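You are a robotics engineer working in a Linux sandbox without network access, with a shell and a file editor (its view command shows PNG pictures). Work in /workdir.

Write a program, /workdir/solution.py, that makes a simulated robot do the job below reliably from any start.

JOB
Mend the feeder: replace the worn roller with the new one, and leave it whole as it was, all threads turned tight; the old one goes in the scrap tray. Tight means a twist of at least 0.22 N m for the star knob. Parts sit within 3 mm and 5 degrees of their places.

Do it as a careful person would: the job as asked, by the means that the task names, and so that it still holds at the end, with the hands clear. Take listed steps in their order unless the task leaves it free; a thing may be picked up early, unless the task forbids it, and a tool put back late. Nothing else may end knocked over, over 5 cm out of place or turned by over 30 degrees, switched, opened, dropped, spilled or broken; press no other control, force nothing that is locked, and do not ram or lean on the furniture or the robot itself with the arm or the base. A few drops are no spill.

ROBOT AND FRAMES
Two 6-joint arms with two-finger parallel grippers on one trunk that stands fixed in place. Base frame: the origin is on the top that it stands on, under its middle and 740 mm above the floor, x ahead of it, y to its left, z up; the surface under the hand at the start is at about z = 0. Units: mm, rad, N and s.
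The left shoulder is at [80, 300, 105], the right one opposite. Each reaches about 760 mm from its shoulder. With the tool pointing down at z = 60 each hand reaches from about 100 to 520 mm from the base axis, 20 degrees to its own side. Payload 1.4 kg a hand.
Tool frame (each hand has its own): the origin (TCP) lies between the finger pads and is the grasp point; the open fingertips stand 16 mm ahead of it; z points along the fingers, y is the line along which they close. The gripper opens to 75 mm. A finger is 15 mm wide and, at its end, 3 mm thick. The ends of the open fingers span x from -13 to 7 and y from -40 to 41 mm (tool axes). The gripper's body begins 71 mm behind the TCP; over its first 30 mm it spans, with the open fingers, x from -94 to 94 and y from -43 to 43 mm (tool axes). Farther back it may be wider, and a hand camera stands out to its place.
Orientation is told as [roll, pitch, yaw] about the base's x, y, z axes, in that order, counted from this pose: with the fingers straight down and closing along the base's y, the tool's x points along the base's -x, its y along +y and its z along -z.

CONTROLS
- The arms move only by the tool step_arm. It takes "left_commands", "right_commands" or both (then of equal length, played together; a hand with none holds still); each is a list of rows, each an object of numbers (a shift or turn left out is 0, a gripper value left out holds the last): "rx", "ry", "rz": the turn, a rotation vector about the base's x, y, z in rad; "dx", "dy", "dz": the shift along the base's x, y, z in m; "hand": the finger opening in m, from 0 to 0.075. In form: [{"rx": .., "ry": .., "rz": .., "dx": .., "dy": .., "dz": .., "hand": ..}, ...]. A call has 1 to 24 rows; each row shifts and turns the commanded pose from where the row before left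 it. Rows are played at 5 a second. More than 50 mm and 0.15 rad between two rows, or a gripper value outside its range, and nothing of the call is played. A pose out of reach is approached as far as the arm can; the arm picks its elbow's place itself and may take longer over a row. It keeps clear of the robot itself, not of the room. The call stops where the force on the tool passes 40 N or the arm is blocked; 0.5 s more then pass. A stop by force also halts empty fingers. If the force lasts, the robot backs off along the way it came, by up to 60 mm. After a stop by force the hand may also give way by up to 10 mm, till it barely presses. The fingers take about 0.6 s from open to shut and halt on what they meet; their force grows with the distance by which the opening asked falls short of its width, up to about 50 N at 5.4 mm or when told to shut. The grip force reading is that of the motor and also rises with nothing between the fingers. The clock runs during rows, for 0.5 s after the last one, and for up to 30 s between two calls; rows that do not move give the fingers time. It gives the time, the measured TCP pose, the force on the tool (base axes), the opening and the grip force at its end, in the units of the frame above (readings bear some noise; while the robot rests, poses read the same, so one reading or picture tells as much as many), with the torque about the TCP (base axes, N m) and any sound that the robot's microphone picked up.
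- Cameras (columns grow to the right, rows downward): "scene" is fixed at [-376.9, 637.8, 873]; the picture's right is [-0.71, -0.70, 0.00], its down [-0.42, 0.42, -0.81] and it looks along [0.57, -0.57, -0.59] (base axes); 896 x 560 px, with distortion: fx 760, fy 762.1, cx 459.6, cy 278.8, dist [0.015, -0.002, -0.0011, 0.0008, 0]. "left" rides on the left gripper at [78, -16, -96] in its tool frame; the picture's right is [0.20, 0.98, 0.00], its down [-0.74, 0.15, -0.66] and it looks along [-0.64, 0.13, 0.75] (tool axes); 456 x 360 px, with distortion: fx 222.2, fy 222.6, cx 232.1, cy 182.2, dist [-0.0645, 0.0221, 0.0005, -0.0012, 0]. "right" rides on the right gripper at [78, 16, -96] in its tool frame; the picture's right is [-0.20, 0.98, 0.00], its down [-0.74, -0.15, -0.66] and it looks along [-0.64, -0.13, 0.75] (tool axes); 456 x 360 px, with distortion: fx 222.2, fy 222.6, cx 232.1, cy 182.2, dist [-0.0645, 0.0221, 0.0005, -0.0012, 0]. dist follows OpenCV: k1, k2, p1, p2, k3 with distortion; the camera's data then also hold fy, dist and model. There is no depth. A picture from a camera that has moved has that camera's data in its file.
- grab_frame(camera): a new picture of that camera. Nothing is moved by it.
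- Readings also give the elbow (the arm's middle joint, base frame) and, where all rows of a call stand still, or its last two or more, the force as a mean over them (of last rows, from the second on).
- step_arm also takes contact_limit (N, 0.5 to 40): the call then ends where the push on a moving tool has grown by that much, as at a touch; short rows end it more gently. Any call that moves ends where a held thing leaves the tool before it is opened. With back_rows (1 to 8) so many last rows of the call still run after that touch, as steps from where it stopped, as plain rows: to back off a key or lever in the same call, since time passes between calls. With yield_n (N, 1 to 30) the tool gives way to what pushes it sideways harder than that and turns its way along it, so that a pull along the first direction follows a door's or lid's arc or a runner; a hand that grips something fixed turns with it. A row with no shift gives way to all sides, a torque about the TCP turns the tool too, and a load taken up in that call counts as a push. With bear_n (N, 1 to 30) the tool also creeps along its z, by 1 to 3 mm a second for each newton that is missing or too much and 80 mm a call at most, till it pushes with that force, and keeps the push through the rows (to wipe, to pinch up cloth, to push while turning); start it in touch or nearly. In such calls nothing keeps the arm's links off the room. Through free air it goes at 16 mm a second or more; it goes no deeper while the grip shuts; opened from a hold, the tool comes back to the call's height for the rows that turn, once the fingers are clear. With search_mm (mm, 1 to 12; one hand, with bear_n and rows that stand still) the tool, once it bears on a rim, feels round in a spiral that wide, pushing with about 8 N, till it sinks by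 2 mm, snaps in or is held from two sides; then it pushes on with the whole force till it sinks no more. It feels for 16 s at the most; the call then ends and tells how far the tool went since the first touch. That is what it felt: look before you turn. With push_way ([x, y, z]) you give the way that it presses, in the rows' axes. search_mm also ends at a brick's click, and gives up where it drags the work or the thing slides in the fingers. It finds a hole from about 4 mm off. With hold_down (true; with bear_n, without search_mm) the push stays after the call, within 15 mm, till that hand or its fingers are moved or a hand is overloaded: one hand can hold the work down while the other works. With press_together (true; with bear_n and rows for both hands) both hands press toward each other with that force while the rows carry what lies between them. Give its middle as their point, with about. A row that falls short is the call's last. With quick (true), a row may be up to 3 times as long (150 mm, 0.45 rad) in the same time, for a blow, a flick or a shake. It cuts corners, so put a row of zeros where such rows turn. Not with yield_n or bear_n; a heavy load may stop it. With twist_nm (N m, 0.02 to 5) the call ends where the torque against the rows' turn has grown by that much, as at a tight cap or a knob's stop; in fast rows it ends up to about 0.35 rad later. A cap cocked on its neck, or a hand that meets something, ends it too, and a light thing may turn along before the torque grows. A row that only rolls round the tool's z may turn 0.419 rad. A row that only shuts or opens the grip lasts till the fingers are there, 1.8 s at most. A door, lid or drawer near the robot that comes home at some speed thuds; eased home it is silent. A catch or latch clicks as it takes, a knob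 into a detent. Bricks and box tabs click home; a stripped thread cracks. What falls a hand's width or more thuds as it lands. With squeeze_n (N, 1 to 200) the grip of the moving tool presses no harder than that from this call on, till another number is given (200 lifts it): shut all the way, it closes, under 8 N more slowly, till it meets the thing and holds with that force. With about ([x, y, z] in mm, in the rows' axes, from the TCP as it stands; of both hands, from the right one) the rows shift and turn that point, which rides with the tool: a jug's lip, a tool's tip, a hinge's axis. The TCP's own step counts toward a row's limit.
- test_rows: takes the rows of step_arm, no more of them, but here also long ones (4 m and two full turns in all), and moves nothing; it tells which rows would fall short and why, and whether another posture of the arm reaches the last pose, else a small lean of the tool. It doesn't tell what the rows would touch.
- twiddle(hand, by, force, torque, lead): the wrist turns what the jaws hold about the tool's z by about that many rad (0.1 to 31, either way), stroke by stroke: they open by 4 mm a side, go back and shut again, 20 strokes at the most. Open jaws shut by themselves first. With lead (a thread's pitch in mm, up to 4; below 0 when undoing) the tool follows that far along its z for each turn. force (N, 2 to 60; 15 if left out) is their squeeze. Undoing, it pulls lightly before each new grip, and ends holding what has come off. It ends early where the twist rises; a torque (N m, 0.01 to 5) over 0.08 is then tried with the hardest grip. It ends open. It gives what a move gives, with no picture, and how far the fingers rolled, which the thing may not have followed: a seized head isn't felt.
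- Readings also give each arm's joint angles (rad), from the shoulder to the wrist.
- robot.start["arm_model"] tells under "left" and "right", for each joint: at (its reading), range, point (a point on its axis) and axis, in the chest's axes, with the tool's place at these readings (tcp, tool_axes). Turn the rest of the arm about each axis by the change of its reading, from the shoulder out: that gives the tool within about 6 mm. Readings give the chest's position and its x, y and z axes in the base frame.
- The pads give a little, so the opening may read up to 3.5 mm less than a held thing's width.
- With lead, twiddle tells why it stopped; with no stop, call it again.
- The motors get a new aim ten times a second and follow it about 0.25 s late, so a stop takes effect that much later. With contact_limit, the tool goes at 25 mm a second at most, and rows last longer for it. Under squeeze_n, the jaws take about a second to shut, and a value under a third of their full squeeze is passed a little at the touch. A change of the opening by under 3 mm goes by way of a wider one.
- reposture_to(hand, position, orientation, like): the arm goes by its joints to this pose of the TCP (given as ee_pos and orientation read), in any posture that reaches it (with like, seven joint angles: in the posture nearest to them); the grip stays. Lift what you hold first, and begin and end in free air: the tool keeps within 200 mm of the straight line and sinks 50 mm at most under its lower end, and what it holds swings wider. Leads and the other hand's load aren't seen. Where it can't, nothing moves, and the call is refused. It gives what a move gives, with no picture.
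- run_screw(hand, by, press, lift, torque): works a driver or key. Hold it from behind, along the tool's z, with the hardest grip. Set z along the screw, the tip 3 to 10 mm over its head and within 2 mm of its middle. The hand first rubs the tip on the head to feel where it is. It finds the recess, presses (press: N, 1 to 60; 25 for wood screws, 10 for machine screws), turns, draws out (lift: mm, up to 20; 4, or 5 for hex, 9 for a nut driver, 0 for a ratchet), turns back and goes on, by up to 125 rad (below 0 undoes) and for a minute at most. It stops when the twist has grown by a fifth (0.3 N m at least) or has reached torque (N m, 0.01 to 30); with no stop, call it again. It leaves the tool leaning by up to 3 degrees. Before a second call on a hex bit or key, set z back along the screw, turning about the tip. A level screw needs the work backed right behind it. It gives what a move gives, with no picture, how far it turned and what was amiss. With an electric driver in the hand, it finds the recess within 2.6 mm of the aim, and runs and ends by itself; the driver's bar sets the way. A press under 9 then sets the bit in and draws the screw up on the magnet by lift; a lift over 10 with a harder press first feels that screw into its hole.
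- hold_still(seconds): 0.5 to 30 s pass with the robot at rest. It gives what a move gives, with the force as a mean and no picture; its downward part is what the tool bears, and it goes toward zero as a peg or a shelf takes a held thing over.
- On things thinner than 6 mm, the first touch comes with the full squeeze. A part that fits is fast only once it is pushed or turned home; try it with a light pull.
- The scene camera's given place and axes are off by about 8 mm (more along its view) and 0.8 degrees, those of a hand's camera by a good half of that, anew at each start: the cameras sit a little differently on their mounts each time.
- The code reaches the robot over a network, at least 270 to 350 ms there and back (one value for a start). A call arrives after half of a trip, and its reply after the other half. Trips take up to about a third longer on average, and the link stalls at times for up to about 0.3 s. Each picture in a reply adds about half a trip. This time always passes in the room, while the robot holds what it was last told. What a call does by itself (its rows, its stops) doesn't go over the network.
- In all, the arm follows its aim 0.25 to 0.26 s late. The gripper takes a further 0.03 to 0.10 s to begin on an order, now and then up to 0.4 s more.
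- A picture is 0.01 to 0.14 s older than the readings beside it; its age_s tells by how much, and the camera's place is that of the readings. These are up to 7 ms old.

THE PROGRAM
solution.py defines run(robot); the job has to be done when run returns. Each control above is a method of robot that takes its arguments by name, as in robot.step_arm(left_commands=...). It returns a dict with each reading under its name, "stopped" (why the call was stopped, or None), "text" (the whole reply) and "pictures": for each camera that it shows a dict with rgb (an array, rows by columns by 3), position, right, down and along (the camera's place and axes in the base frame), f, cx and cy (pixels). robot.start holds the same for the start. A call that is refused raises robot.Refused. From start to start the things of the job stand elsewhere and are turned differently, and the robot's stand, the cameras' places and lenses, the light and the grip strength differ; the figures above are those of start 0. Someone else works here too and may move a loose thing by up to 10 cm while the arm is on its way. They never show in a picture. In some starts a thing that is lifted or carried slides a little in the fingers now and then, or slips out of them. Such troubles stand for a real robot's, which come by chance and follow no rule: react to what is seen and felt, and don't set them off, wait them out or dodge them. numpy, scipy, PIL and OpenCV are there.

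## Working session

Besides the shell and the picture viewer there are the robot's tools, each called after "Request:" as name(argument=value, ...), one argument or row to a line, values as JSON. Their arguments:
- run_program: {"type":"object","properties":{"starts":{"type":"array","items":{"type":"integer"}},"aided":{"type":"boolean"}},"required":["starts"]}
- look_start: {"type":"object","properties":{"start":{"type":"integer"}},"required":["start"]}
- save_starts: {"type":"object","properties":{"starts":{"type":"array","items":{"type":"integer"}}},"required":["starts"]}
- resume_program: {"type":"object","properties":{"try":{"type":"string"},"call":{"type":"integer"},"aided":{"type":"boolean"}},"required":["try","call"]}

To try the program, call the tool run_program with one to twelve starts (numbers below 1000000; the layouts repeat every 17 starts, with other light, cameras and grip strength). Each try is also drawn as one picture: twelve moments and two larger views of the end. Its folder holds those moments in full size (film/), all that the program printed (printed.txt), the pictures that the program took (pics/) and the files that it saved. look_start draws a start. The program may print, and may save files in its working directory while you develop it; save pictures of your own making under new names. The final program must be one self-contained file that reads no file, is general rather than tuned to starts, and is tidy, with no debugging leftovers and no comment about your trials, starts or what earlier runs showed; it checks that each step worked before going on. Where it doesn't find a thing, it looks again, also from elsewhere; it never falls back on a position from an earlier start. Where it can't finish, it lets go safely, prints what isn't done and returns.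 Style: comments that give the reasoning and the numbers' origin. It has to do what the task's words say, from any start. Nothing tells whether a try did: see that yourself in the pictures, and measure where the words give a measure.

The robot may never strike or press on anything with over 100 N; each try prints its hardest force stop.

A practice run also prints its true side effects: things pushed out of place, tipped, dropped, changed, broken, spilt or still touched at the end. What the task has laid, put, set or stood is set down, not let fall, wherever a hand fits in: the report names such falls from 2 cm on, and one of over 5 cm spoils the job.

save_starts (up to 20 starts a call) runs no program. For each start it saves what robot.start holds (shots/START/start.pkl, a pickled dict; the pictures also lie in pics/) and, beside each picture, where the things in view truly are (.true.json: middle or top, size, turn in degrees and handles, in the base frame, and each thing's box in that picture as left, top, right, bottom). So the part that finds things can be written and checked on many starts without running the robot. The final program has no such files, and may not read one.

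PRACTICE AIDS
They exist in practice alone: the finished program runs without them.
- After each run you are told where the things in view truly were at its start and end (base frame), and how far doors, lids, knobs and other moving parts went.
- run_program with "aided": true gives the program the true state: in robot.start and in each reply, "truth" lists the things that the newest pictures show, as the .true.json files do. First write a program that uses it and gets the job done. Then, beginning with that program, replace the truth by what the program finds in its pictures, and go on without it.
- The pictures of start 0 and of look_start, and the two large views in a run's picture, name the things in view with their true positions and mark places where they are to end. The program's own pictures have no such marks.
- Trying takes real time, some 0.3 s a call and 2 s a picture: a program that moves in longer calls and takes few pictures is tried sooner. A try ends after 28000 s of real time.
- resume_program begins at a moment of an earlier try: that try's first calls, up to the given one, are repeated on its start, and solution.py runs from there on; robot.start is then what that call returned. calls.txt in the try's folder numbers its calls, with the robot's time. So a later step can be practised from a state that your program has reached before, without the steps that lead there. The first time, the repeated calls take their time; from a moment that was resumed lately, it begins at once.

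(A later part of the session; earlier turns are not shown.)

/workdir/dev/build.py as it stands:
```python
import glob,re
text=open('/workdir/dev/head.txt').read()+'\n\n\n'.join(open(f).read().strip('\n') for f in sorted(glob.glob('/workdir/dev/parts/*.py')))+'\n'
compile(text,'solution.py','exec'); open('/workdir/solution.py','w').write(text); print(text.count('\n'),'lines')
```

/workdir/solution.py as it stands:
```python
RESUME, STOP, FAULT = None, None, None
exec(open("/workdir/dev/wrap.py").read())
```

Request:
run_program(
  starts=[71,76,72,60,63,70],
)

```text
start 71: the program ran to its end; ended at 702 s after 279 calls; force stops 0; side effects: none; picture: runs/042_start71/film.png
truly, at the start (base frame, mm): rubber roller middle [270.0, 360.0, 43.0], turned -90.0 degrees; brass collar middle [270.0, 360.0, 73.0], turned -90.0 degrees; new roller middle [126.0, 509.0, 21.0], turned -179.0 degrees; brass collar middle [270.0, 300.0, 73.0], turned -90.0 degrees; rubber roller middle [270.0, 240.0, 43.0], turned -90.0 degrees; brass collar middle [270.0, 240.0, 73.0], turned -90.0 degrees; bridge bar middle [270.0, 300.0, 90.0], turned -90.0 degrees; star knob middle [270.0, 415.0, 110.0], turned -90.0 degrees; star knob middle [270.0, 185.0, 110.0], turned -90.0 degrees; worn roller middle [270.0, 300.0, 43.0], turned -90.0 degrees; scrap tray top [193.0, 38.0, 4.0], turned -117.0 degrees; leaflet middle [456.0, 237.0, 133.0], turned -95.0 degrees; edge band roll middle [600.0, -200.0, 11.0], turned -65.0 degrees; scrap tray middle [193.0, 38.0, 18.0], turned -117.0 degrees
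truly, at the end (base frame, mm): rubber roller middle [270.0, 360.0, 43.0], turned -90.0 degrees; brass collar middle [270.0, 360.0, 73.0], turned -90.0 degrees; new roller middle [270.0, 300.0, 43.0], turned 11.0 degrees; brass collar middle [270.0, 300.0, 73.0], turned -149.0 degrees; rubber roller middle [270.0, 240.0, 43.0], turned -90.0 degrees; brass collar middle [270.0, 240.0, 73.0], turned -90.0 degrees; bridge bar middle [270.0, 299.0, 90.0], turned -90.0 degrees; star knob middle [270.0, 415.0, 110.0], turned -32.0 degrees; star knob middle [270.0, 185.0, 110.0], turned -31.0 degrees; worn roller middle [193.0, 41.0, 25.0], turned -75.0 degrees; scrap tray top [193.0, 38.0, 4.0], turned -117.0 degrees; leaflet middle [456.0, 237.0, 133.0], turned -95.0 degrees
138 #48 done: take off the left knob
250 #81 done: take off the right knob
282 #98 done: take off the bar
311 #114 done: take off the collar
344 #133 done: put the worn roller in the scrap tray
380 #152 done: put on the new roller
396 #159 the collar was not where it had been
426 #181 done: put on the collar
458 #199 done: put on the bar
581 #241 done: put on the right knob
697 #278 done: put on the left knob
702 #279 END real 1040 cpu 44

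start 76: the program ran to its end; ended at 656 s after 260 calls; force stops 0; side effects: none; picture: runs/042_start76/film.png
truly, at the start (base frame, mm): rubber roller middle [320.0, 360.0, 43.0], turned -90.0 degrees; brass collar middle [320.0, 360.0, 73.0], turned -90.0 degrees; new roller middle [211.0, 426.0, 21.0], turned 131.0 degrees; brass collar middle [320.0, 300.0, 73.0], turned -90.0 degrees; rubber roller middle [320.0, 240.0, 43.0], turned -90.0 degrees; brass collar middle [320.0, 240.0, 73.0], turned -90.0 degrees; bridge bar middle [320.0, 300.0, 90.0], turned -90.0 degrees; star knob middle [320.0, 415.0, 110.0], turned -90.0 degrees; star knob middle [320.0, 185.0, 110.0], turned -90.0 degrees; worn roller middle [320.0, 300.0, 43.0], turned -90.0 degrees; scrap tray top [223.0, 20.0, 4.0], turned -50.0 degrees; leaflet middle [516.0, 328.0, 133.0], turned -73.0 degrees; edge band roll middle [650.0, -200.0, 11.0], turned -65.0 degrees; scrap tray middle [223.0, 20.0, 18.0], turned -50.0 degrees
truly, at the end (base frame, mm): rubber roller middle [320.0, 360.0, 43.0], turned -90.0 degrees; brass collar middle [320.0, 360.0, 73.0], turned -90.0 degrees; new roller middle [320.0, 300.0, 43.0], turned 0.0 degrees; brass collar middle [320.0, 300.0, 73.0], turned -84.0 degrees; rubber roller middle [320.0, 240.0, 43.0], turned -90.0 degrees; brass collar middle [320.0, 240.0, 73.0], turned -90.0 degrees; bridge bar middle [320.0, 299.0, 90.0], turned -90.0 degrees; star knob middle [320.0, 415.0, 110.0], turned -39.0 degrees; star knob middle [320.0, 185.0, 110.0], turned -25.0 degrees; worn roller middle [220.0, 24.0, 25.0], turned 135.0 degrees; leaflet middle [516.0, 328.0, 133.0], turned -73.0 degrees
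133 #47 done: take off the left knob
242 #79 done: take off the right knob
269 #95 done: take off the bar
297 #113 done: take off the collar
329 #128 done: put the worn roller in the scrap tray
360 #145 done: put on the new roller
386 #162 done: put on the collar
415 #179 done: put on the bar
530 #216 done: put on the right knob
652 #259 done: put on the left knob
656 #260 END real 955 cpu 42

start 72: the program ran to its end; ended at 680 s after 265 calls; force stops 0; side effects: none; picture: runs/042_start72/film.png
truly, at the start (base frame, mm): rubber roller middle [320.0, 310.0, 43.0], turned -90.0 degrees; brass collar middle [320.0, 310.0, 73.0], turned -90.0 degrees; new roller middle [202.0, 508.0, 21.0], turned -88.0 degrees; brass collar middle [320.0, 250.0, 73.0], turned -90.0 degrees; rubber roller middle [320.0, 190.0, 43.0], turned -90.0 degrees; brass collar middle [320.0, 190.0, 73.0], turned -90.0 degrees; bridge bar middle [320.0, 250.0, 90.0], turned -90.0 degrees; star knob middle [320.0, 365.0, 110.0], turned -90.0 degrees; star knob middle [320.0, 135.0, 110.0], turned -90.0 degrees; worn roller middle [320.0, 250.0, 43.0], turned -90.0 degrees; scrap tray top [166.0, 39.0, 4.0], turned -91.0 degrees; leaflet middle [539.0, 230.0, 133.0], turned -104.0 degrees; edge band roll middle [650.0, -250.0, 11.0], turned -65.0 degrees; scrap tray middle [166.0, 39.0, 18.0], turned -91.0 degrees
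truly, at the end (base frame, mm): rubber roller middle [320.0, 310.0, 43.0], turned -90.0 degrees; brass collar middle [320.0, 310.0, 73.0], turned -90.0 degrees; new roller middle [320.0, 250.0, 43.0], turned 120.0 degrees; brass collar middle [320.0, 250.0, 73.0], turned -93.0 degrees; rubber roller middle [320.0, 190.0, 43.0], turned -90.0 degrees; brass collar middle [320.0, 190.0, 73.0], turned -90.0 degrees; bridge bar middle [320.0, 249.0, 90.0], turned -90.0 degrees; star knob middle [320.0, 365.0, 110.0], turned -48.0 degrees; star knob middle [320.0, 135.0, 110.0], turned -36.0 degrees; worn roller middle [167.0, 40.0, 25.0], turned -90.0 degrees; scrap tray top [166.0, 39.0, 4.0], turned -91.0 degrees; leaflet middle [539.0, 230.0, 133.0], turned -104.0 degrees
133 #45 done: take off the left knob
242 #76 done: take off the right knob
273 #93 done: take off the bar
302 #109 done: take off the collar
333 #127 done: put the worn roller in the scrap tray
368 #145 done: put on the new roller
396 #163 done: put on the collar
429 #182 done: put on the bar
555 #226 done: put on the right knob
675 #264 done: put on the left knob
680 #265 END real 1058 cpu 46

start 60: the program ran to its end; ended at 687 s after 281 calls; force stops 0; side effects: none; picture: runs/042_start60/film.png
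truly, at the start (base frame, mm): rubber roller middle [320.0, 360.0, 43.0], turned -90.0 degrees; brass collar middle [320.0, 360.0, 73.0], turned -90.0 degrees; new roller middle [134.0, 441.0, 21.0], turned 156.0 degrees; brass collar middle [320.0, 300.0, 73.0], turned -90.0 degrees; rubber roller middle [320.0, 240.0, 43.0], turned -90.0 degrees; brass collar middle [320.0, 240.0, 73.0], turned -90.0 degrees; bridge bar middle [320.0, 300.0, 90.0], turned -90.0 degrees; star knob middle [320.0, 415.0, 110.0], turned -90.0 degrees; star knob middle [320.0, 185.0, 110.0], turned -90.0 degrees; worn roller middle [320.0, 300.0, 43.0], turned -90.0 degrees; scrap tray top [155.0, 48.0, 4.0], turned -67.0 degrees; leaflet middle [620.0, 294.0, 133.0], turned -93.0 degrees; edge band roll middle [650.0, -200.0, 11.0], turned -65.0 degrees; scrap tray middle [155.0, 48.0, 18.0], turned -67.0 degrees
truly, at the end (base frame, mm): rubber roller middle [320.0, 360.0, 43.0], turned -90.0 degrees; brass collar middle [320.0, 360.0, 73.0], turned -90.0 degrees; new roller middle [320.0, 300.0, 43.0], turned 174.0 degrees; brass collar middle [320.0, 300.0, 73.0], turned -105.0 degrees; rubber roller middle [320.0, 240.0, 43.0], turned -90.0 degrees; brass collar middle [320.0, 240.0, 73.0], turned -90.0 degrees; bridge bar middle [319.0, 300.0, 90.0], turned -90.0 degrees; star knob middle [320.0, 415.0, 110.0], turned -40.0 degrees; star knob middle [320.0, 185.0, 110.0], turned -25.0 degrees; worn roller middle [151.0, 51.0, 25.0], turned 120.0 degrees; scrap tray top [155.0, 48.0, 4.0], turned -67.0 degrees
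137 #45 done: take off the left knob
249 #80 done: take off the right knob
278 #98 done: take off the bar
306 #117 done: take off the collar
339 #136 done: put the worn roller in the scrap tray
378 #161 done: put on the new roller
406 #179 done: put on the collar
442 #203 done: put on the bar
562 #240 done: put on the right knob
682 #280 done: put on the left knob
686 #281 END real 1043 cpu 47

start 63: the program ran to its end; ended at 687 s after 270 calls; force stops 0; side effects: none; picture: runs/042_start63/film.png
truly, at the start (base frame, mm): rubber roller middle [320.0, 310.0, 43.0], turned -90.0 degrees; brass collar middle [320.0, 310.0, 73.0], turned -90.0 degrees; new roller middle [201.0, 410.0, 21.0], turned 174.0 degrees; brass collar middle [320.0, 250.0, 73.0], turned -90.0 degrees; rubber roller middle [320.0, 190.0, 43.0], turned -90.0 degrees; brass collar middle [320.0, 190.0, 73.0], turned -90.0 degrees; bridge bar middle [320.0, 250.0, 90.0], turned -90.0 degrees; star knob middle [320.0, 365.0, 110.0], turned -90.0 degrees; star knob middle [320.0, 135.0, 110.0], turned -90.0 degrees; worn roller middle [320.0, 250.0, 43.0], turned -90.0 degrees; scrap tray top [319.0, -23.0, 4.0], turned -110.0 degrees; leaflet middle [618.0, 187.0, 133.0], turned -103.0 degrees; edge band roll middle [650.0, -250.0, 11.0], turned -65.0 degrees; scrap tray middle [319.0, -23.0, 18.0], turned -110.0 degrees
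truly, at the end (base frame, mm): rubber roller middle [320.0, 310.0, 43.0], turned -90.0 degrees; brass collar middle [320.0, 310.0, 73.0], turned -90.0 degrees; new roller middle [320.0, 250.0, 43.0], turned 41.0 degrees; brass collar middle [320.0, 250.0, 73.0], turned -133.0 degrees; rubber roller middle [320.0, 190.0, 43.0], turned -90.0 degrees; brass collar middle [320.0, 190.0, 73.0], turned -90.0 degrees; bridge bar middle [320.0, 251.0, 90.0], turned -90.0 degrees; star knob middle [320.0, 365.0, 110.0], turned -47.0 degrees; star knob middle [320.0, 135.0, 110.0], turned 27.0 degrees; worn roller middle [317.0, -20.0, 25.0], turned -59.0 degrees; scrap tray top [319.0, -23.0, 4.0], turned -110.0 degrees
131 #45 done: take off the left knob
238 #76 done: take off the right knob
264 #94 done: take off the bar
299 #116 done: take off the collar
328 #132 done: put the worn roller in the scrap tray
366 #153 done: put on the new roller
395 #169 done: put on the collar
427 #190 done: put on the bar
442 #196 the right knob was not where it had been
566 #234 done: put on the right knob
683 #269 done: put on the left knob
687 #270 END real 1042 cpu 54

start 70: the program ran to its end; ended at 851 s after 341 calls; force stops 0; side effects: none; picture: runs/042_start70/film.png
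truly, at the start (base frame, mm): rubber roller middle [370.0, 360.0, 43.0], turned -90.0 degrees; brass collar middle [370.0, 360.0, 73.0], turned -90.0 degrees; new roller middle [324.0, 503.0, 21.0], turned 179.0 degrees; brass collar middle [370.0, 300.0, 73.0], turned -90.0 degrees; rubber roller middle [370.0, 240.0, 43.0], turned -90.0 degrees; brass collar middle [370.0, 240.0, 73.0], turned -90.0 degrees; bridge bar middle [370.0, 300.0, 90.0], turned -90.0 degrees; star knob middle [370.0, 415.0, 110.0], turned -90.0 degrees; star knob middle [370.0, 185.0, 110.0], turned -90.0 degrees; worn roller middle [370.0, 300.0, 43.0], turned -90.0 degrees; scrap tray middle [226.0, 122.0, 18.0], turned -62.0 degrees; leaflet middle [668.0, 259.0, 133.0], turned -86.0 degrees; edge band roll middle [700.0, -200.0, 11.0], turned -65.0 degrees
truly, at the end (base frame, mm): rubber roller middle [370.0, 360.0, 43.0], turned -90.0 degrees; brass collar middle [370.0, 360.0, 73.0], turned -90.0 degrees; new roller middle [370.0, 300.0, 43.0], turned 52.0 degrees; brass collar middle [370.0, 300.0, 73.0], turned 30.0 degrees; rubber roller middle [370.0, 240.0, 43.0], turned -90.0 degrees; brass collar middle [370.0, 240.0, 73.0], turned -90.0 degrees; bridge bar middle [370.0, 299.0, 90.0], turned -90.0 degrees; star knob middle [370.0, 415.0, 110.0], turned -164.0 degrees; star knob middle [370.0, 185.0, 110.0], turned -23.0 degrees; worn roller middle [225.0, 125.0, 25.0], turned 150.0 degrees; scrap tray middle [226.0, 122.0, 18.0], turned -62.0 degrees
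136 #47 done: take off the left knob
250 #80 done: take off the right knob
278 #96 done: take off the bar
307 #113 done: take off the collar
338 #130 done: put the worn roller in the scrap tray
375 #151 done: put on the new roller
401 #168 done: put on the collar
419 #177 the bar slipped out of the fingers
534 #234 done: put on the bar
652 #270 done: put on the right knob
666 #276 the left knob was not where it had been
846 #340 done: put on the left knob
851 #341 END real 1191 cpu 84
```

```bash
cd /workdir; grep -h "wring" runs/042_*/trace.txt | head -30; cat runs/042_start70/printed.txt | tail -20; grep -n "#17[0-9]\|#18[0-9]\|#19[0-9]\|#2[0-3][0-9]" runs/042_start70/trace.txt | grep -v " look\| move\| press\| drive" | cut -c1-200 | head -80
```

```text
560 #237    wring 0.43 -> True  
680 #277    wring 0.43 -> True  
564 #231    wring 0.45 -> True  
680 #266    wring 0.44 -> True  
649 #267    wring 0.44 -> True  
843 #337    wring 0.44 -> True  
579 #238    wring 0.45 -> True  
694 #275    wring 0.45 -> True  
552 #223    wring 0.45 -> True  
673 #261    wring 0.44 -> True  
527 #213    wring 0.43 -> True  
650 #256    wring 0.43 -> True  
136 #47 done: take off the left knob
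250 #80 done: take off the right knob
278 #96 done: take off the bar
307 #113 done: take off the collar
338 #130 done: put the worn roller in the scrap tray
375 #151 done: put on the new roller
401 #168 done: put on the collar
419 #177 the bar slipped out of the fingers
534 #234 done: put on the bar
652 #270 done: put on the right knob
666 #276 the left knob was not where it had been
846 #340 done: put on the left knob
851 #341 END real 1191 cpu 84
111:405 #170    track left bar -> True  
114:415 #176    take left bar <[0.0, 0.0, 19.0] y-0 t0> -> None  
115:419 #177    STOP stopped in row 14 (left hand): the held thing left the tool; the commanded pose is now the measured one
116:419 #177 the bar slipped out of the fingers
120:432 #185    locate bar _ 0.28 -> False  3.5s
125:456 #193    search bar -> None  20.2s
126:456 #193    plan bar _ _ None -> None  
127:456 #193    plan bar _ _ -> None  
128:456 #193    plan_awkward bar -> (left,<[20.0, 0.0, 19.0] y-0 t0>)  
130:469 #195    track left bar -> True  
133:481 #202    take left bar <[20.0, 0.0, 19.0] y-0 t0> -> None  1.7s
134:490 #204    carry left _ -> (_,<[330.0, 0.0, 0.0] y30 t0>)  
137:499 #211    track left bar -> True  
138:499 #211    put left <[330.0, 0.0, 0.0] y30 t0> -> None  
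139:499 #211    plan bar _ _ None -> (left,<[0.0, 0.0, 19.0] y-0 t0>)  
141:502 #213    track left bar -> True  
144:512 #219    take left bar <[0.0, 0.0, 19.0] y-0 t0> -> None  1.5s
145:518 #220    carry left _ -> (_,<[369.3, 298.2, 83.0] y90 t0>)  
149:527 #230    line_up left <[369.3, 298.2, 83.0] y90 t0> -> None  
150:529 #231    push_to left <[369.3, 298.2, 83.0] y90 t0> 101.50 2 -> True  
151:531 #232    push_to left <[369.3, 298.2, 83.0] y90 t0> 83.00 6 -> True  
152:534 #234    insert left -> None  
153:534 #234 done: put on the bar
154:534 #234   STATE 8 call 234
155:534 #234    winder right knob -> W(left,0,90)  
156:534 #234    plan right knob _ _ _ -> (left,<[0.0, 0.0, 24.0] y-0 t0>)  
158:539 #236    track left right knob -> True  
```

View /workdir/runs/042_start70/film.png

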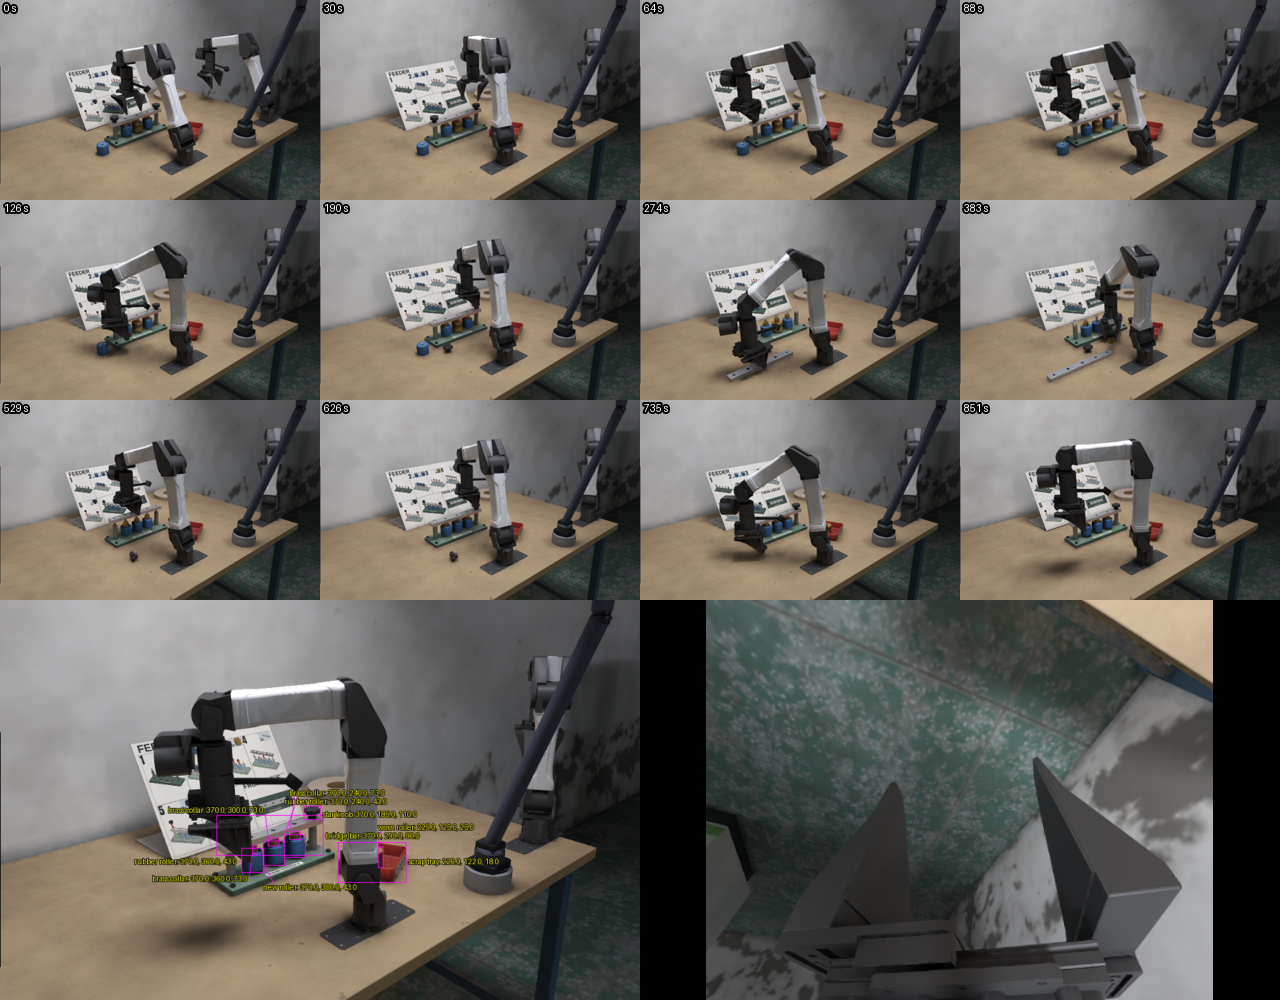

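```bash
cd /workdir; cp -r dev/parts dev/parts_042; python3 dev/build.py; cp solution.py dev/solution_043.py; grep -n "open(\|pickle\|/workdir\|import " solution.py
```

```text
2473 lines
6:from itertools import chain, combinations, product
8:import numpy as np
9:import cv2
10:from scipy.spatial import ConvexHull
11:from scipy.spatial.distance import cdist
12:from scipy.spatial.transform import Rotation
```

Request:
run_program(
  starts=[200,201,202,203,204,205,206,207,208,209,210,211],
)

```text
start 200: the program ran to its end; ended at 688 s after 270 calls; force stops 0; side effects: none; picture: runs/043_start200/film.png
truly, at the start (base frame, mm): rubber roller middle [370.0, 210.0, 43.0], turned -90.0 degrees; brass collar middle [370.0, 210.0, 73.0], turned -90.0 degrees; new roller middle [215.0, 49.0, 21.0], turned 145.0 degrees; brass collar middle [370.0, 150.0, 73.0], turned -90.0 degrees; rubber roller middle [370.0, 90.0, 43.0], turned -90.0 degrees; bridge bar middle [370.0, 150.0, 90.0], turned -90.0 degrees; star knob middle [370.0, 265.0, 110.0], turned -90.0 degrees; star knob middle [370.0, 35.0, 110.0], turned -90.0 degrees; worn roller middle [370.0, 150.0, 43.0], turned -90.0 degrees; scrap tray top [223.0, -136.0, 4.0], turned -71.0 degrees; leaflet middle [594.0, 168.0, 133.0], turned -86.0 degrees; scrap tray middle [223.0, -136.0, 18.0], turned -71.0 degrees; edge band roll middle [700.0, -350.0, 11.0], turned -65.0 degrees
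truly, at the end (base frame, mm): rubber roller middle [370.0, 210.0, 43.0], turned -90.0 degrees; brass collar middle [370.0, 210.0, 73.0], turned -90.0 degrees; new roller middle [370.0, 150.0, 43.0], turned 117.0 degrees; brass collar middle [370.0, 150.0, 73.0], turned -106.0 degrees; rubber roller middle [370.0, 90.0, 43.0], turned -90.0 degrees; brass collar middle [370.0, 90.0, 73.0], turned -90.0 degrees; bridge bar middle [370.0, 151.0, 90.0], turned -90.0 degrees; star knob middle [370.0, 265.0, 110.0], turned -8.0 degrees; star knob middle [370.0, 35.0, 110.0], turned -44.0 degrees; worn roller middle [221.0, -133.0, 25.0], turned -15.0 degrees; scrap tray top [223.0, -136.0, 4.0], turned -71.0 degrees; scrap tray middle [223.0, -136.0, 18.0], turned -71.0 degrees
done: take off the left knob
done: take off the right knob
done: take off the bar
done: take off the collar
done: put the worn roller in the scrap tray
done: put on the new roller
done: put on the collar
done: put on the bar
done: put on the right knob
done: put on the left knob

start 201: the program ran to its end; ended at 787 s after 307 calls; force stops 0; side effects: none; picture: runs/043_start201/film.png
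truly, at the start (base frame, mm): rubber roller middle [370.0, 110.0, 43.0], turned -90.0 degrees; brass collar middle [370.0, 110.0, 73.0], turned -90.0 degrees; new roller middle [273.0, 200.0, 21.0], turned -72.0 degrees; brass collar middle [370.0, 50.0, 73.0], turned -90.0 degrees; rubber roller middle [370.0, -10.0, 43.0], turned -90.0 degrees; brass collar middle [370.0, -10.0, 73.0], turned -90.0 degrees; bridge bar middle [370.0, 50.0, 90.0], turned -90.0 degrees; star knob middle [370.0, 165.0, 110.0], turned -90.0 degrees; star knob middle [370.0, -65.0, 110.0], turned -90.0 degrees; worn roller middle [370.0, 50.0, 43.0], turned -90.0 degrees; scrap tray top [416.0, -234.0, 4.0], turned -66.0 degrees; scrap tray middle [416.0, -234.0, 18.0], turned -66.0 degrees; leaflet middle [667.0, 106.0, 133.0], turned -88.0 degrees; edge band roll middle [700.0, -450.0, 11.0], turned -65.0 degrees
truly, at the end (base frame, mm): rubber roller middle [370.0, 110.0, 43.0], turned -90.0 degrees; brass collar middle [370.0, 110.0, 73.0], turned -90.0 degrees; new roller middle [370.0, 50.0, 43.0], turned 82.0 degrees; brass collar middle [370.0, 50.0, 73.0], turned 152.0 degrees; rubber roller middle [370.0, -10.0, 43.0], turned -90.0 degrees; brass collar middle [370.0, -10.0, 73.0], turned -90.0 degrees; bridge bar middle [369.0, 51.0, 90.0], turned -90.0 degrees; star knob middle [370.0, 165.0, 110.0], turned -28.0 degrees; star knob middle [370.0, -65.0, 110.0], turned -28.0 degrees; worn roller middle [412.0, -235.0, 25.0], turned -137.0 degrees; scrap tray middle [416.0, -234.0, 18.0], turned -66.0 degrees
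done: take off the left knob
done: take off the right knob
done: take off the bar
done: take off the collar
done: put the worn roller in the scrap tray
done: put on the new roller
the collar was not where it had been
done: put on the collar
done: put on the bar
done: put on the right knob
done: put on the left knob

start 202: the program ran to its end; ended at 710 s after 295 calls; force stops 0; side effects: none; picture: runs/043_start202/film.png
truly, at the start (base frame, mm): rubber roller middle [370.0, 210.0, 43.0], turned -90.0 degrees; brass collar middle [370.0, 210.0, 73.0], turned -90.0 degrees; new roller middle [196.0, 204.0, 21.0], turned -132.0 degrees; brass collar middle [370.0, 150.0, 73.0], turned -90.0 degrees; rubber roller middle [370.0, 90.0, 43.0], turned -90.0 degrees; brass collar middle [370.0, 90.0, 73.0], turned -90.0 degrees; bridge bar middle [370.0, 150.0, 90.0], turned -90.0 degrees; star knob middle [370.0, 265.0, 110.0], turned -90.0 degrees; star knob middle [370.0, 35.0, 110.0], turned -90.0 degrees; worn roller middle [370.0, 150.0, 43.0], turned -90.0 degrees; leaflet middle [579.0, 223.0, 133.0], turned -100.0 degrees; scrap tray middle [293.0, -160.0, 18.0], turned -82.0 degrees; edge band roll middle [700.0, -350.0, 11.0], turned -65.0 degrees
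truly, at the end (base frame, mm): rubber roller middle [370.0, 210.0, 43.0], turned -90.0 degrees; brass collar middle [370.0, 210.0, 73.0], turned -90.0 degrees; new roller middle [370.0, 150.0, 43.0], turned 167.0 degrees; brass collar middle [370.0, 150.0, 73.0], turned -75.0 degrees; rubber roller middle [370.0, 90.0, 43.0], turned -90.0 degrees; brass collar middle [370.0, 90.0, 73.0], turned -90.0 degrees; bridge bar middle [370.0, 151.0, 90.0], turned -90.0 degrees; star knob middle [370.0, 265.0, 110.0], turned -10.0 degrees; worn roller middle [292.0, -156.0, 25.0], turned -90.0 degrees; scrap tray middle [293.0, -160.0, 18.0], turned -82.0 degrees
done: take off the left knob
done: take off the right knob
done: take off the bar
done: take off the collar
done: put the worn roller in the scrap tray
done: put on the new roller
done: put on the collar
done: put on the bar
the right knob was not where it had been
done: put on the right knob
done: put on the left knob

start 203: the program ran to its end; ended at 686 s after 271 calls; force stops 0; side effects: none; picture: runs/043_start203/film.png
truly, at the start (base frame, mm): rubber roller middle [370.0, 260.0, 43.0], turned -90.0 degrees; brass collar middle [370.0, 260.0, 73.0], turned -90.0 degrees; brass collar middle [370.0, 200.0, 73.0], turned -90.0 degrees; rubber roller middle [370.0, 140.0, 43.0], turned -90.0 degrees; brass collar middle [370.0, 140.0, 73.0], turned -90.0 degrees; bridge bar middle [370.0, 200.0, 90.0], turned -90.0 degrees; star knob middle [370.0, 315.0, 110.0], turned -90.0 degrees; star knob middle [370.0, 85.0, 110.0], turned -90.0 degrees; worn roller middle [370.0, 200.0, 43.0], turned -90.0 degrees; scrap tray top [264.0, -119.0, 4.0], turned -123.0 degrees; scrap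 tray middle [264.0, -119.0, 18.0], turned -123.0 degrees; leaflet middle [594.0, 131.0, 133.0], turned -92.0 degrees; edge band roll middle [700.0, -300.0, 11.0], turned -65.0 degrees
truly, at the end (base frame, mm): rubber roller middle [370.0, 260.0, 43.0], turned -90.0 degrees; brass collar middle [370.0, 260.0, 73.0], turned -90.0 degrees; new roller middle [370.0, 200.0, 43.0], turned -169.0 degrees; brass collar middle [370.0, 200.0, 73.0], turned -91.0 degrees; rubber roller middle [370.0, 140.0, 43.0], turned -90.0 degrees; brass collar middle [370.0, 140.0, 73.0], turned -90.0 degrees; bridge bar middle [369.0, 201.0, 90.0], turned -90.0 degrees; star knob middle [370.0, 315.0, 110.0], turned -179.0 degrees; star knob middle [370.0, 85.0, 110.0], turned -37.0 degrees; worn roller middle [262.0, -109.0, 25.0], turned -120.0 degrees; scrap tray top [264.0, -118.0, 4.0], turned -123.0 degrees; scrap tray middle [264.0, -118.0, 18.0], turned -123.0 degrees
done: take off the left knob
done: take off the right knob
done: take off the bar
done: take off the collar
done: put the worn roller in the scrap tray
done: put on the new roller
done: put on the collar
done: put on the bar
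done: put on the right knob
done: put on the left knob

start 204: the program ran to its end; ended at 758 s after 306 calls; force stops 0; side effects: none; picture: runs/043_start204/film.png
truly, at the start (base frame, mm): rubber roller middle [370.0, 10.0, 43.0], turned -90.0 degrees; brass collar middle [370.0, 10.0, 73.0], turned -90.0 degrees; new roller middle [387.0, 272.0, 21.0], turned 31.0 degrees; brass collar middle [370.0, -50.0, 73.0], turned -90.0 degrees; rubber roller middle [370.0, -110.0, 43.0], turned -90.0 degrees; brass collar middle [370.0, -110.0, 73.0], turned -90.0 degrees; bridge bar middle [370.0, -50.0, 90.0], turned -90.0 degrees; star knob middle [370.0, 65.0, 110.0], turned -90.0 degrees; star knob middle [370.0, -165.0, 110.0], turned -90.0 degrees; worn roller middle [370.0, -50.0, 43.0], turned -90.0 degrees; scrap tray top [395.0, -341.0, 4.0], turned -115.0 degrees; scrap tray middle [395.0, -341.0, 18.0], turned -115.0 degrees; leaflet middle [655.0, -90.0, 133.0], turned -72.0 degrees; edge band roll middle [700.0, -550.0, 11.0], turned -65.0 degrees
truly, at the end (base frame, mm): rubber roller middle [370.0, 10.0, 43.0], turned -90.0 degrees; brass collar middle [370.0, 10.0, 73.0], turned -90.0 degrees; new roller middle [370.0, -50.0, 43.0], turned -44.0 degrees; brass collar middle [370.0, -50.0, 73.0], turned 76.0 degrees; rubber roller middle [370.0, -110.0, 43.0], turned -90.0 degrees; brass collar middle [370.0, -110.0, 73.0], turned -90.0 degrees; bridge bar middle [369.0, -51.0, 90.0], turned -90.0 degrees; star knob middle [370.0, 65.0, 110.0], turned 22.0 degrees; star knob middle [370.0, -165.0, 110.0], turned -42.0 degrees; worn roller middle [396.0, -342.0, 25.0], turned -164.0 degrees; scrap tray top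 [395.0, -341.0, 4.0], turned -115.0 degrees; scrap tray middle [395.0, -341.0, 18.0], turned -115.0 degrees
done: take off the left knob
done: take off the right knob
done: take off the bar
done: take off the collar
done: put the worn roller in the scrap tray
done: put on the new roller
done: put on the collar
done: put on the bar
done: put on the right knob
done: put on the left knob

start 205: the program ran to its end; ended at 738 s after 291 calls; force stops 0; side effects: none; picture: runs/043_start205/film.png
truly, at the start (base frame, mm): rubber roller middle [370.0, 110.0, 43.0], turned -90.0 degrees; brass collar middle [370.0, 110.0, 73.0], turned -90.0 degrees; new roller middle [203.0, 98.0, 21.0], turned 67.0 degrees; brass collar middle [370.0, 50.0, 73.0], turned -90.0 degrees; rubber roller middle [370.0, -10.0, 43.0], turned -90.0 degrees; brass collar middle [370.0, -10.0, 73.0], turned -90.0 degrees; bridge bar middle [370.0, 50.0, 90.0], turned -90.0 degrees; star knob middle [370.0, 165.0, 110.0], turned -90.0 degrees; star knob middle [370.0, -65.0, 110.0], turned -90.0 degrees; worn roller middle [370.0, 50.0, 43.0], turned -90.0 degrees; scrap tray middle [246.0, -147.0, 18.0], turned -125.0 degrees; leaflet middle [617.0, 115.0, 133.0], turned -94.0 degrees; edge band roll middle [700.0, -450.0, 11.0], turned -65.0 degrees
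truly, at the end (base frame, mm): rubber roller middle [370.0, 110.0, 43.0], turned -90.0 degrees; brass collar middle [370.0, 110.0, 73.0], turned -90.0 degrees; new roller middle [370.0, 50.0, 43.0], turned -160.0 degrees; brass collar middle [370.0, 50.0, 73.0], turned -107.0 degrees; rubber roller middle [370.0, -10.0, 43.0], turned -90.0 degrees; brass collar middle [370.0, -10.0, 73.0], turned -90.0 degrees; bridge bar middle [370.0, 51.0, 90.0], turned -90.0 degrees; star knob middle [370.0, 165.0, 110.0], turned -25.0 degrees; star knob middle [370.0, -65.0, 110.0], turned -25.0 degrees; worn roller middle [244.0, -141.0, 25.0], turned -151.0 degrees; scrap tray top [246.0, -147.0, 4.0], turned -125.0 degrees; scrap tray middle [246.0, -147.0, 18.0], turned -125.0 degrees
done: take off the left knob
done: take off the right knob
done: take off the bar
done: take off the collar
done: put the worn roller in the scrap tray
done: put on the new roller
done: put on the collar
done: put on the bar
done: put on the right knob
done: put on the left knob

start 206: the program ran to its end; ended at 675 s after 268 calls; force stops 0; side effects: none; picture: runs/043_start206/film.png
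truly, at the start (base frame, mm): rubber roller middle [370.0, 360.0, 43.0], turned -90.0 degrees; brass collar middle [370.0, 360.0, 73.0], turned -90.0 degrees; new roller middle [324.0, 503.0, 21.0], turned 179.0 degrees; brass collar middle [370.0, 300.0, 73.0], turned -90.0 degrees; rubber roller middle [370.0, 240.0, 43.0], turned -90.0 degrees; brass collar middle [370.0, 240.0, 73.0], turned -90.0 degrees; bridge bar middle [370.0, 300.0, 90.0], turned -90.0 degrees; star knob middle [370.0, 415.0, 110.0], turned -90.0 degrees; star knob middle [370.0, 185.0, 110.0], turned -90.0 degrees; worn roller middle [370.0, 300.0, 43.0], turned -90.0 degrees; scrap tray middle [226.0, 122.0, 18.0], turned -62.0 degrees; leaflet middle [668.0, 259.0, 133.0], turned -86.0 degrees; edge band roll middle [700.0, -200.0, 11.0], turned -65.0 degrees
truly, at the end (base frame, mm): rubber roller middle [370.0, 360.0, 43.0], turned -90.0 degrees; brass collar middle [370.0, 360.0, 73.0], turned -90.0 degrees; new roller middle [370.0, 300.0, 43.0], turned 55.0 degrees; brass collar middle [370.0, 300.0, 73.0], turned -91.0 degrees; rubber roller middle [370.0, 240.0, 43.0], turned -90.0 degrees; brass collar middle [370.0, 240.0, 73.0], turned -90.0 degrees; bridge bar middle [370.0, 299.0, 90.0], turned -90.0 degrees; star knob middle [370.0, 415.0, 110.0], turned -42.0 degrees; star knob middle [370.0, 185.0, 110.0], turned -23.0 degrees; worn roller middle [223.0, 125.0, 25.0], turned 150.0 degrees; scrap tray middle [226.0, 122.0, 18.0], turned -62.0 degrees
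done: take off the left knob
done: take off the right knob
done: take off the bar
done: take off the collar
done: put the worn roller in the scrap tray
done: put on the new roller
done: put on the collar
done: put on the bar
done: put on the right knob
done: put on the left knob

start 207: the program ran to its end; ended at 722 s after 299 calls; force stops 0; side effects: none; picture: runs/043_start207/film.png
truly, at the start (base frame, mm): rubber roller middle [270.0, 360.0, 43.0], turned -90.0 degrees; brass collar middle [270.0, 360.0, 73.0], turned -90.0 degrees; new roller middle [126.0, 509.0, 21.0], turned -179.0 degrees; brass collar middle [270.0, 300.0, 73.0], turned -90.0 degrees; rubber roller middle [270.0, 240.0, 43.0], turned -90.0 degrees; brass collar middle [270.0, 240.0, 73.0], turned -90.0 degrees; bridge bar middle [270.0, 300.0, 90.0], turned -90.0 degrees; star knob middle [270.0, 415.0, 110.0], turned -90.0 degrees; star knob middle [270.0, 185.0, 110.0], turned -90.0 degrees; worn roller middle [270.0, 300.0, 43.0], turned -90.0 degrees; leaflet middle [456.0, 237.0, 133.0], turned -95.0 degrees; edge band roll middle [600.0, -200.0, 11.0], turned -65.0 degrees; scrap tray middle [193.0, 38.0, 18.0], turned -117.0 degrees
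truly, at the end (base frame, mm): rubber roller middle [270.0, 360.0, 43.0], turned -90.0 degrees; brass collar middle [270.0, 360.0, 73.0], turned -90.0 degrees; new roller middle [270.0, 300.0, 43.0], turned 15.0 degrees; brass collar middle [270.0, 300.0, 73.0], turned -90.0 degrees; rubber roller middle [270.0, 240.0, 43.0], turned -90.0 degrees; brass collar middle [270.0, 240.0, 73.0], turned -90.0 degrees; bridge bar middle [270.0, 299.0, 90.0], turned -90.0 degrees; star knob middle [270.0, 415.0, 110.0], turned -34.0 degrees; star knob middle [270.0, 185.0, 110.0], turned -31.0 degrees; leaflet middle [456.0, 237.0, 133.0], turned -95.0 degrees
the left knob does not come down to rest
done: take off the left knob
done: take off the right knob
done: take off the bar
done: take off the collar
done: put the worn roller in the scrap tray
done: put on the new roller
the collar was not where it had been
done: put on the collar
done: put on the bar
done: put on the right knob
done: put on the left knob

start 208: the program ran to its end; ended at 690 s after 271 calls; force stops 0; side effects: none; picture: runs/043_start208/film.png
truly, at the start (base frame, mm): rubber roller middle [320.0, 310.0, 43.0], turned -90.0 degrees; brass collar middle [320.0, 310.0, 73.0], turned -90.0 degrees; new roller middle [202.0, 508.0, 21.0], turned -88.0 degrees; brass collar middle [320.0, 250.0, 73.0], turned -90.0 degrees; rubber roller middle [320.0, 190.0, 43.0], turned -90.0 degrees; brass collar middle [320.0, 190.0, 73.0], turned -90.0 degrees; bridge bar middle [320.0, 250.0, 90.0], turned -90.0 degrees; star knob middle [320.0, 365.0, 110.0], turned -90.0 degrees; star knob middle [320.0, 135.0, 110.0], turned -90.0 degrees; worn roller middle [320.0, 250.0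, 43.0], turned -90.0 degrees; scrap tray top [166.0, 39.0, 4.0], turned -91.0 degrees; leaflet middle [539.0, 230.0, 133.0], turned -104.0 degrees; edge band roll middle [650.0, -250.0, 11.0], turned -65.0 degrees; scrap tray middle [166.0, 39.0, 18.0], turned -91.0 degrees
truly, at the end (base frame, mm): rubber roller middle [320.0, 310.0, 43.0], turned -90.0 degrees; brass collar middle [320.0, 310.0, 73.0], turned -90.0 degrees; new roller middle [320.0, 250.0, 43.0], turned 122.0 degrees; brass collar middle [320.0, 250.0, 73.0], turned -75.0 degrees; rubber roller middle [320.0, 190.0, 43.0], turned -90.0 degrees; brass collar middle [320.0, 190.0, 73.0], turned -90.0 degrees; bridge bar middle [320.0, 249.0, 90.0], turned -90.0 degrees; star knob middle [320.0, 365.0, 110.0], turned -48.0 degrees; star knob middle [320.0, 135.0, 110.0], turned -34.0 degrees; worn roller middle [167.0, 41.0, 25.0], turned -90.0 degrees; scrap tray top [166.0, 39.0, 4.0], turned -91.0 degrees; leaflet middle [539.0, 230.0, 133.0], turned -104.0 degrees
done: take off the left knob
done: take off the right knob
done: take off the bar
done: take off the collar
done: put the worn roller in the scrap tray
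done: put on the new roller
done: put on the collar
done: put on the bar
done: put on the right knob
done: put on the left knob

start 209: the program ran to its end; ended at 796 s after 316 calls; force stops 0; side effects: none; picture: runs/043_start209/film.png
truly, at the start (base frame, mm): rubber roller middle [370.0, 110.0, 43.0], turned -90.0 degrees; brass collar middle [370.0, 110.0, 73.0], turned -90.0 degrees; new roller middle [357.0, 286.0, 21.0], turned -131.0 degrees; brass collar middle [370.0, 50.0, 73.0], turned -90.0 degrees; rubber roller middle [370.0, -10.0, 43.0], turned -90.0 degrees; brass collar middle [370.0, -10.0, 73.0], turned -90.0 degrees; bridge bar middle [370.0, 50.0, 90.0], turned -90.0 degrees; star knob middle [370.0, 165.0, 110.0], turned -90.0 degrees; star knob middle [370.0, -65.0, 110.0], turned -90.0 degrees; worn roller middle [370.0, 50.0, 43.0], turned -90.0 degrees; scrap tray top [206.0, -167.0, 4.0], turned -107.0 degrees; scrap tray middle [206.0, -167.0, 18.0], turned -107.0 degrees; leaflet middle [604.0, 96.0, 133.0], turned -82.0 degrees; edge band roll middle [700.0, -450.0, 11.0], turned -65.0 degrees
truly, at the end (base frame, mm): rubber roller middle [370.0, 110.0, 43.0], turned -90.0 degrees; brass collar middle [370.0, 110.0, 73.0], turned -90.0 degrees; new roller middle [370.0, 50.0, 43.0], turned -57.0 degrees; brass collar middle [370.0, 50.0, 73.0], turned -78.0 degrees; rubber roller middle [370.0, -10.0, 43.0], turned -90.0 degrees; brass collar middle [370.0, -10.0, 73.0], turned -90.0 degrees; bridge bar middle [369.0, 51.0, 90.0], turned -90.0 degrees; star knob middle [370.0, 165.0, 110.0], turned -25.0 degrees; scrap tray middle [206.0, -167.0, 18.0], turned -107.0 degrees
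done: take off the left knob
done: take off the right knob
done: take off the bar
done: take off the collar
done: put the worn roller in the scrap tray
done: put on the new roller
done: put on the collar
done: put on the bar
done: put on the right knob
done: put on the left knob

start 210: the program ran to its end; ended at 789 s after 330 calls; force stops 1, the hardest at 40 N; side effects: none; picture: runs/043_start210/film.png
truly, at the start (base frame, mm): rubber roller middle [370.0, 310.0, 43.0], turned -90.0 degrees; brass collar middle [370.0, 310.0, 73.0], turned -90.0 degrees; new roller middle [350.0, 496.0, 21.0], turned 10.0 degrees; brass collar middle [370.0, 250.0, 73.0], turned -90.0 degrees; rubber roller middle [370.0, 190.0, 43.0], turned -90.0 degrees; brass collar middle [370.0, 190.0, 73.0], turned -90.0 degrees; bridge bar middle [370.0, 250.0, 90.0], turned -90.0 degrees; star knob middle [370.0, 365.0, 110.0], turned -90.0 degrees; star knob middle [370.0, 135.0, 110.0], turned -90.0 degrees; worn roller middle [370.0, 250.0, 43.0], turned -90.0 degrees; leaflet middle [571.0, 175.0, 133.0], turned -85.0 degrees; scrap tray middle [300.0, -91.0, 18.0], turned -72.0 degrees; edge band roll middle [700.0, -250.0, 11.0], turned -65.0 degrees
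truly, at the end (base frame, mm): rubber roller middle [370.0, 310.0, 43.0], turned -90.0 degrees; brass collar middle [370.0, 310.0, 73.0], turned -90.0 degrees; new roller middle [370.0, 250.0, 43.0], turned -105.0 degrees; brass collar middle [370.0, 250.0, 73.0], turned -90.0 degrees; rubber roller middle [370.0, 190.0, 43.0], turned -90.0 degrees; brass collar middle [370.0, 190.0, 73.0], turned -90.0 degrees; bridge bar middle [370.0, 251.0, 90.0], turned -90.0 degrees; star knob middle [370.0, 365.0, 110.0], turned -48.0 degrees; star knob middle [370.0, 135.0, 110.0], turned -31.0 degrees; worn roller middle [306.0, -98.0, 25.0], turned -75.0 degrees; scrap tray top [302.0, -93.0, 4.0], turned -72.0 degrees; scrap tray middle [302.0, -93.0, 18.0], turned -72.0 degrees
done: take off the left knob
done: take off the right knob
done: take off the bar
done: take off the collar
done: put the worn roller in the scrap tray
the new roller slipped out of the fingers
done: put on the new roller
done: put on the collar
the left hand met something
done: put on the bar
the right knob was not where it had been
done: put on the right knob
done: put on the left knob

start 211: the program ran to its end; ended at 738 s after 299 calls; force stops 0; side effects: none; picture: runs/043_start211/film.png
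truly, at the start (base frame, mm): rubber roller middle [370.0, 110.0, 43.0], turned -90.0 degrees; brass collar middle [370.0, 110.0, 73.0], turned -90.0 degrees; new roller middle [242.0, 107.0, 21.0], turned 20.0 degrees; brass collar middle [370.0, 50.0, 73.0], turned -90.0 degrees; rubber roller middle [370.0, -10.0, 43.0], turned -90.0 degrees; brass collar middle [370.0, -10.0, 73.0], turned -90.0 degrees; bridge bar middle [370.0, 50.0, 90.0], turned -90.0 degrees; star knob middle [370.0, 165.0, 110.0], turned -90.0 degrees; star knob middle [370.0, -65.0, 110.0], turned -90.0 degrees; worn roller middle [370.0, 50.0, 43.0], turned -90.0 degrees; scrap tray top [255.0, -141.0, 4.0], turned -117.0 degrees; scrap tray middle [255.0, -141.0, 18.0], turned -117.0 degrees; leaflet middle [558.0, 46.0, 133.0], turned -93.0 degrees; edge band roll middle [700.0, -450.0, 11.0], turned -65.0 degrees
truly, at the end (base frame, mm): rubber roller middle [370.0, 110.0, 43.0], turned -90.0 degrees; brass collar middle [370.0, 110.0, 73.0], turned -90.0 degrees; new roller middle [370.0, 50.0, 43.0], turned -13.0 degrees; brass collar middle [370.0, 50.0, 73.0], turned -105.0 degrees; rubber roller middle [370.0, -10.0, 43.0], turned -90.0 degrees; brass collar middle [370.0, -10.0, 73.0], turned -90.0 degrees; bridge bar middle [369.0, 50.0, 90.0], turned -90.0 degrees; star knob middle [370.0, 165.0, 110.0], turned -25.0 degrees; star knob middle [370.0, -65.0, 110.0], turned -23.0 degrees; worn roller middle [256.0, -136.0, 25.0], turned -76.0 degrees; scrap tray top [257.0, -139.0, 4.0], turned -117.0 degrees; scrap tray middle [257.0, -139.0, 18.0], turned -117.0 degrees
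done: take off the left knob
done: take off the right knob
done: take off the bar
done: take off the collar
done: put the worn roller in the scrap tray
done: put on the new roller
done: put on the collar
done: put on the bar
done: put on the right knob
done: put on the left knob
```

```bash
cd /workdir; ls runs/043_start210 runs/043_start210/film; grep -n -i "stopp" runs/043_start210/calls.txt | cut -c1-260; echo; grep -n -i "stopp" runs/043_start207/calls.txt | cut -c1-260; head -5 runs/043_start207/calls.txt | cut -c1-300; cat dev/mont.py
```

```text
runs/043_start210:
calls.txt
film
film.png
pics
printed.txt
solution.py

runs/043_start210/film:
00_0s.png
01_25s.png
02_65s.png
03_90s.png
04_134s.png
05_177s.png
06_253s.png
07_313s.png
08_438s.png
09_547s.png
10_715s.png
11_789s.png

1 1.4 s step_arm
2 4.6 s step_arm
3 6.1 s step_arm
4 10.1 s step_arm
5 10.4 s grab_frame
import numpy as np, cv2
def mont(ims, cols=4, path='/workdir/pics/a.png', scale=1):
    ims=[cv2.resize(i,None,fx=scale,fy=scale,interpolation=cv2.INTER_CUBIC) if scale!=1 else i for i in ims]
    H=max(i.shape[0] for i in ims); W=max(i.shape[1] for i in ims)
    ims=[np.pad(i,((0,H-i.shape[0]),(0,W-i.shape[1]),(0,0))) for i in ims]
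    while len(ims)%cols: ims.append(ims[0]*0)
    cv2.imwrite(path,np.vstack([np.hstack(ims[k:k+cols]) for k in range(0,len(ims),cols)])[...,::-1])
```

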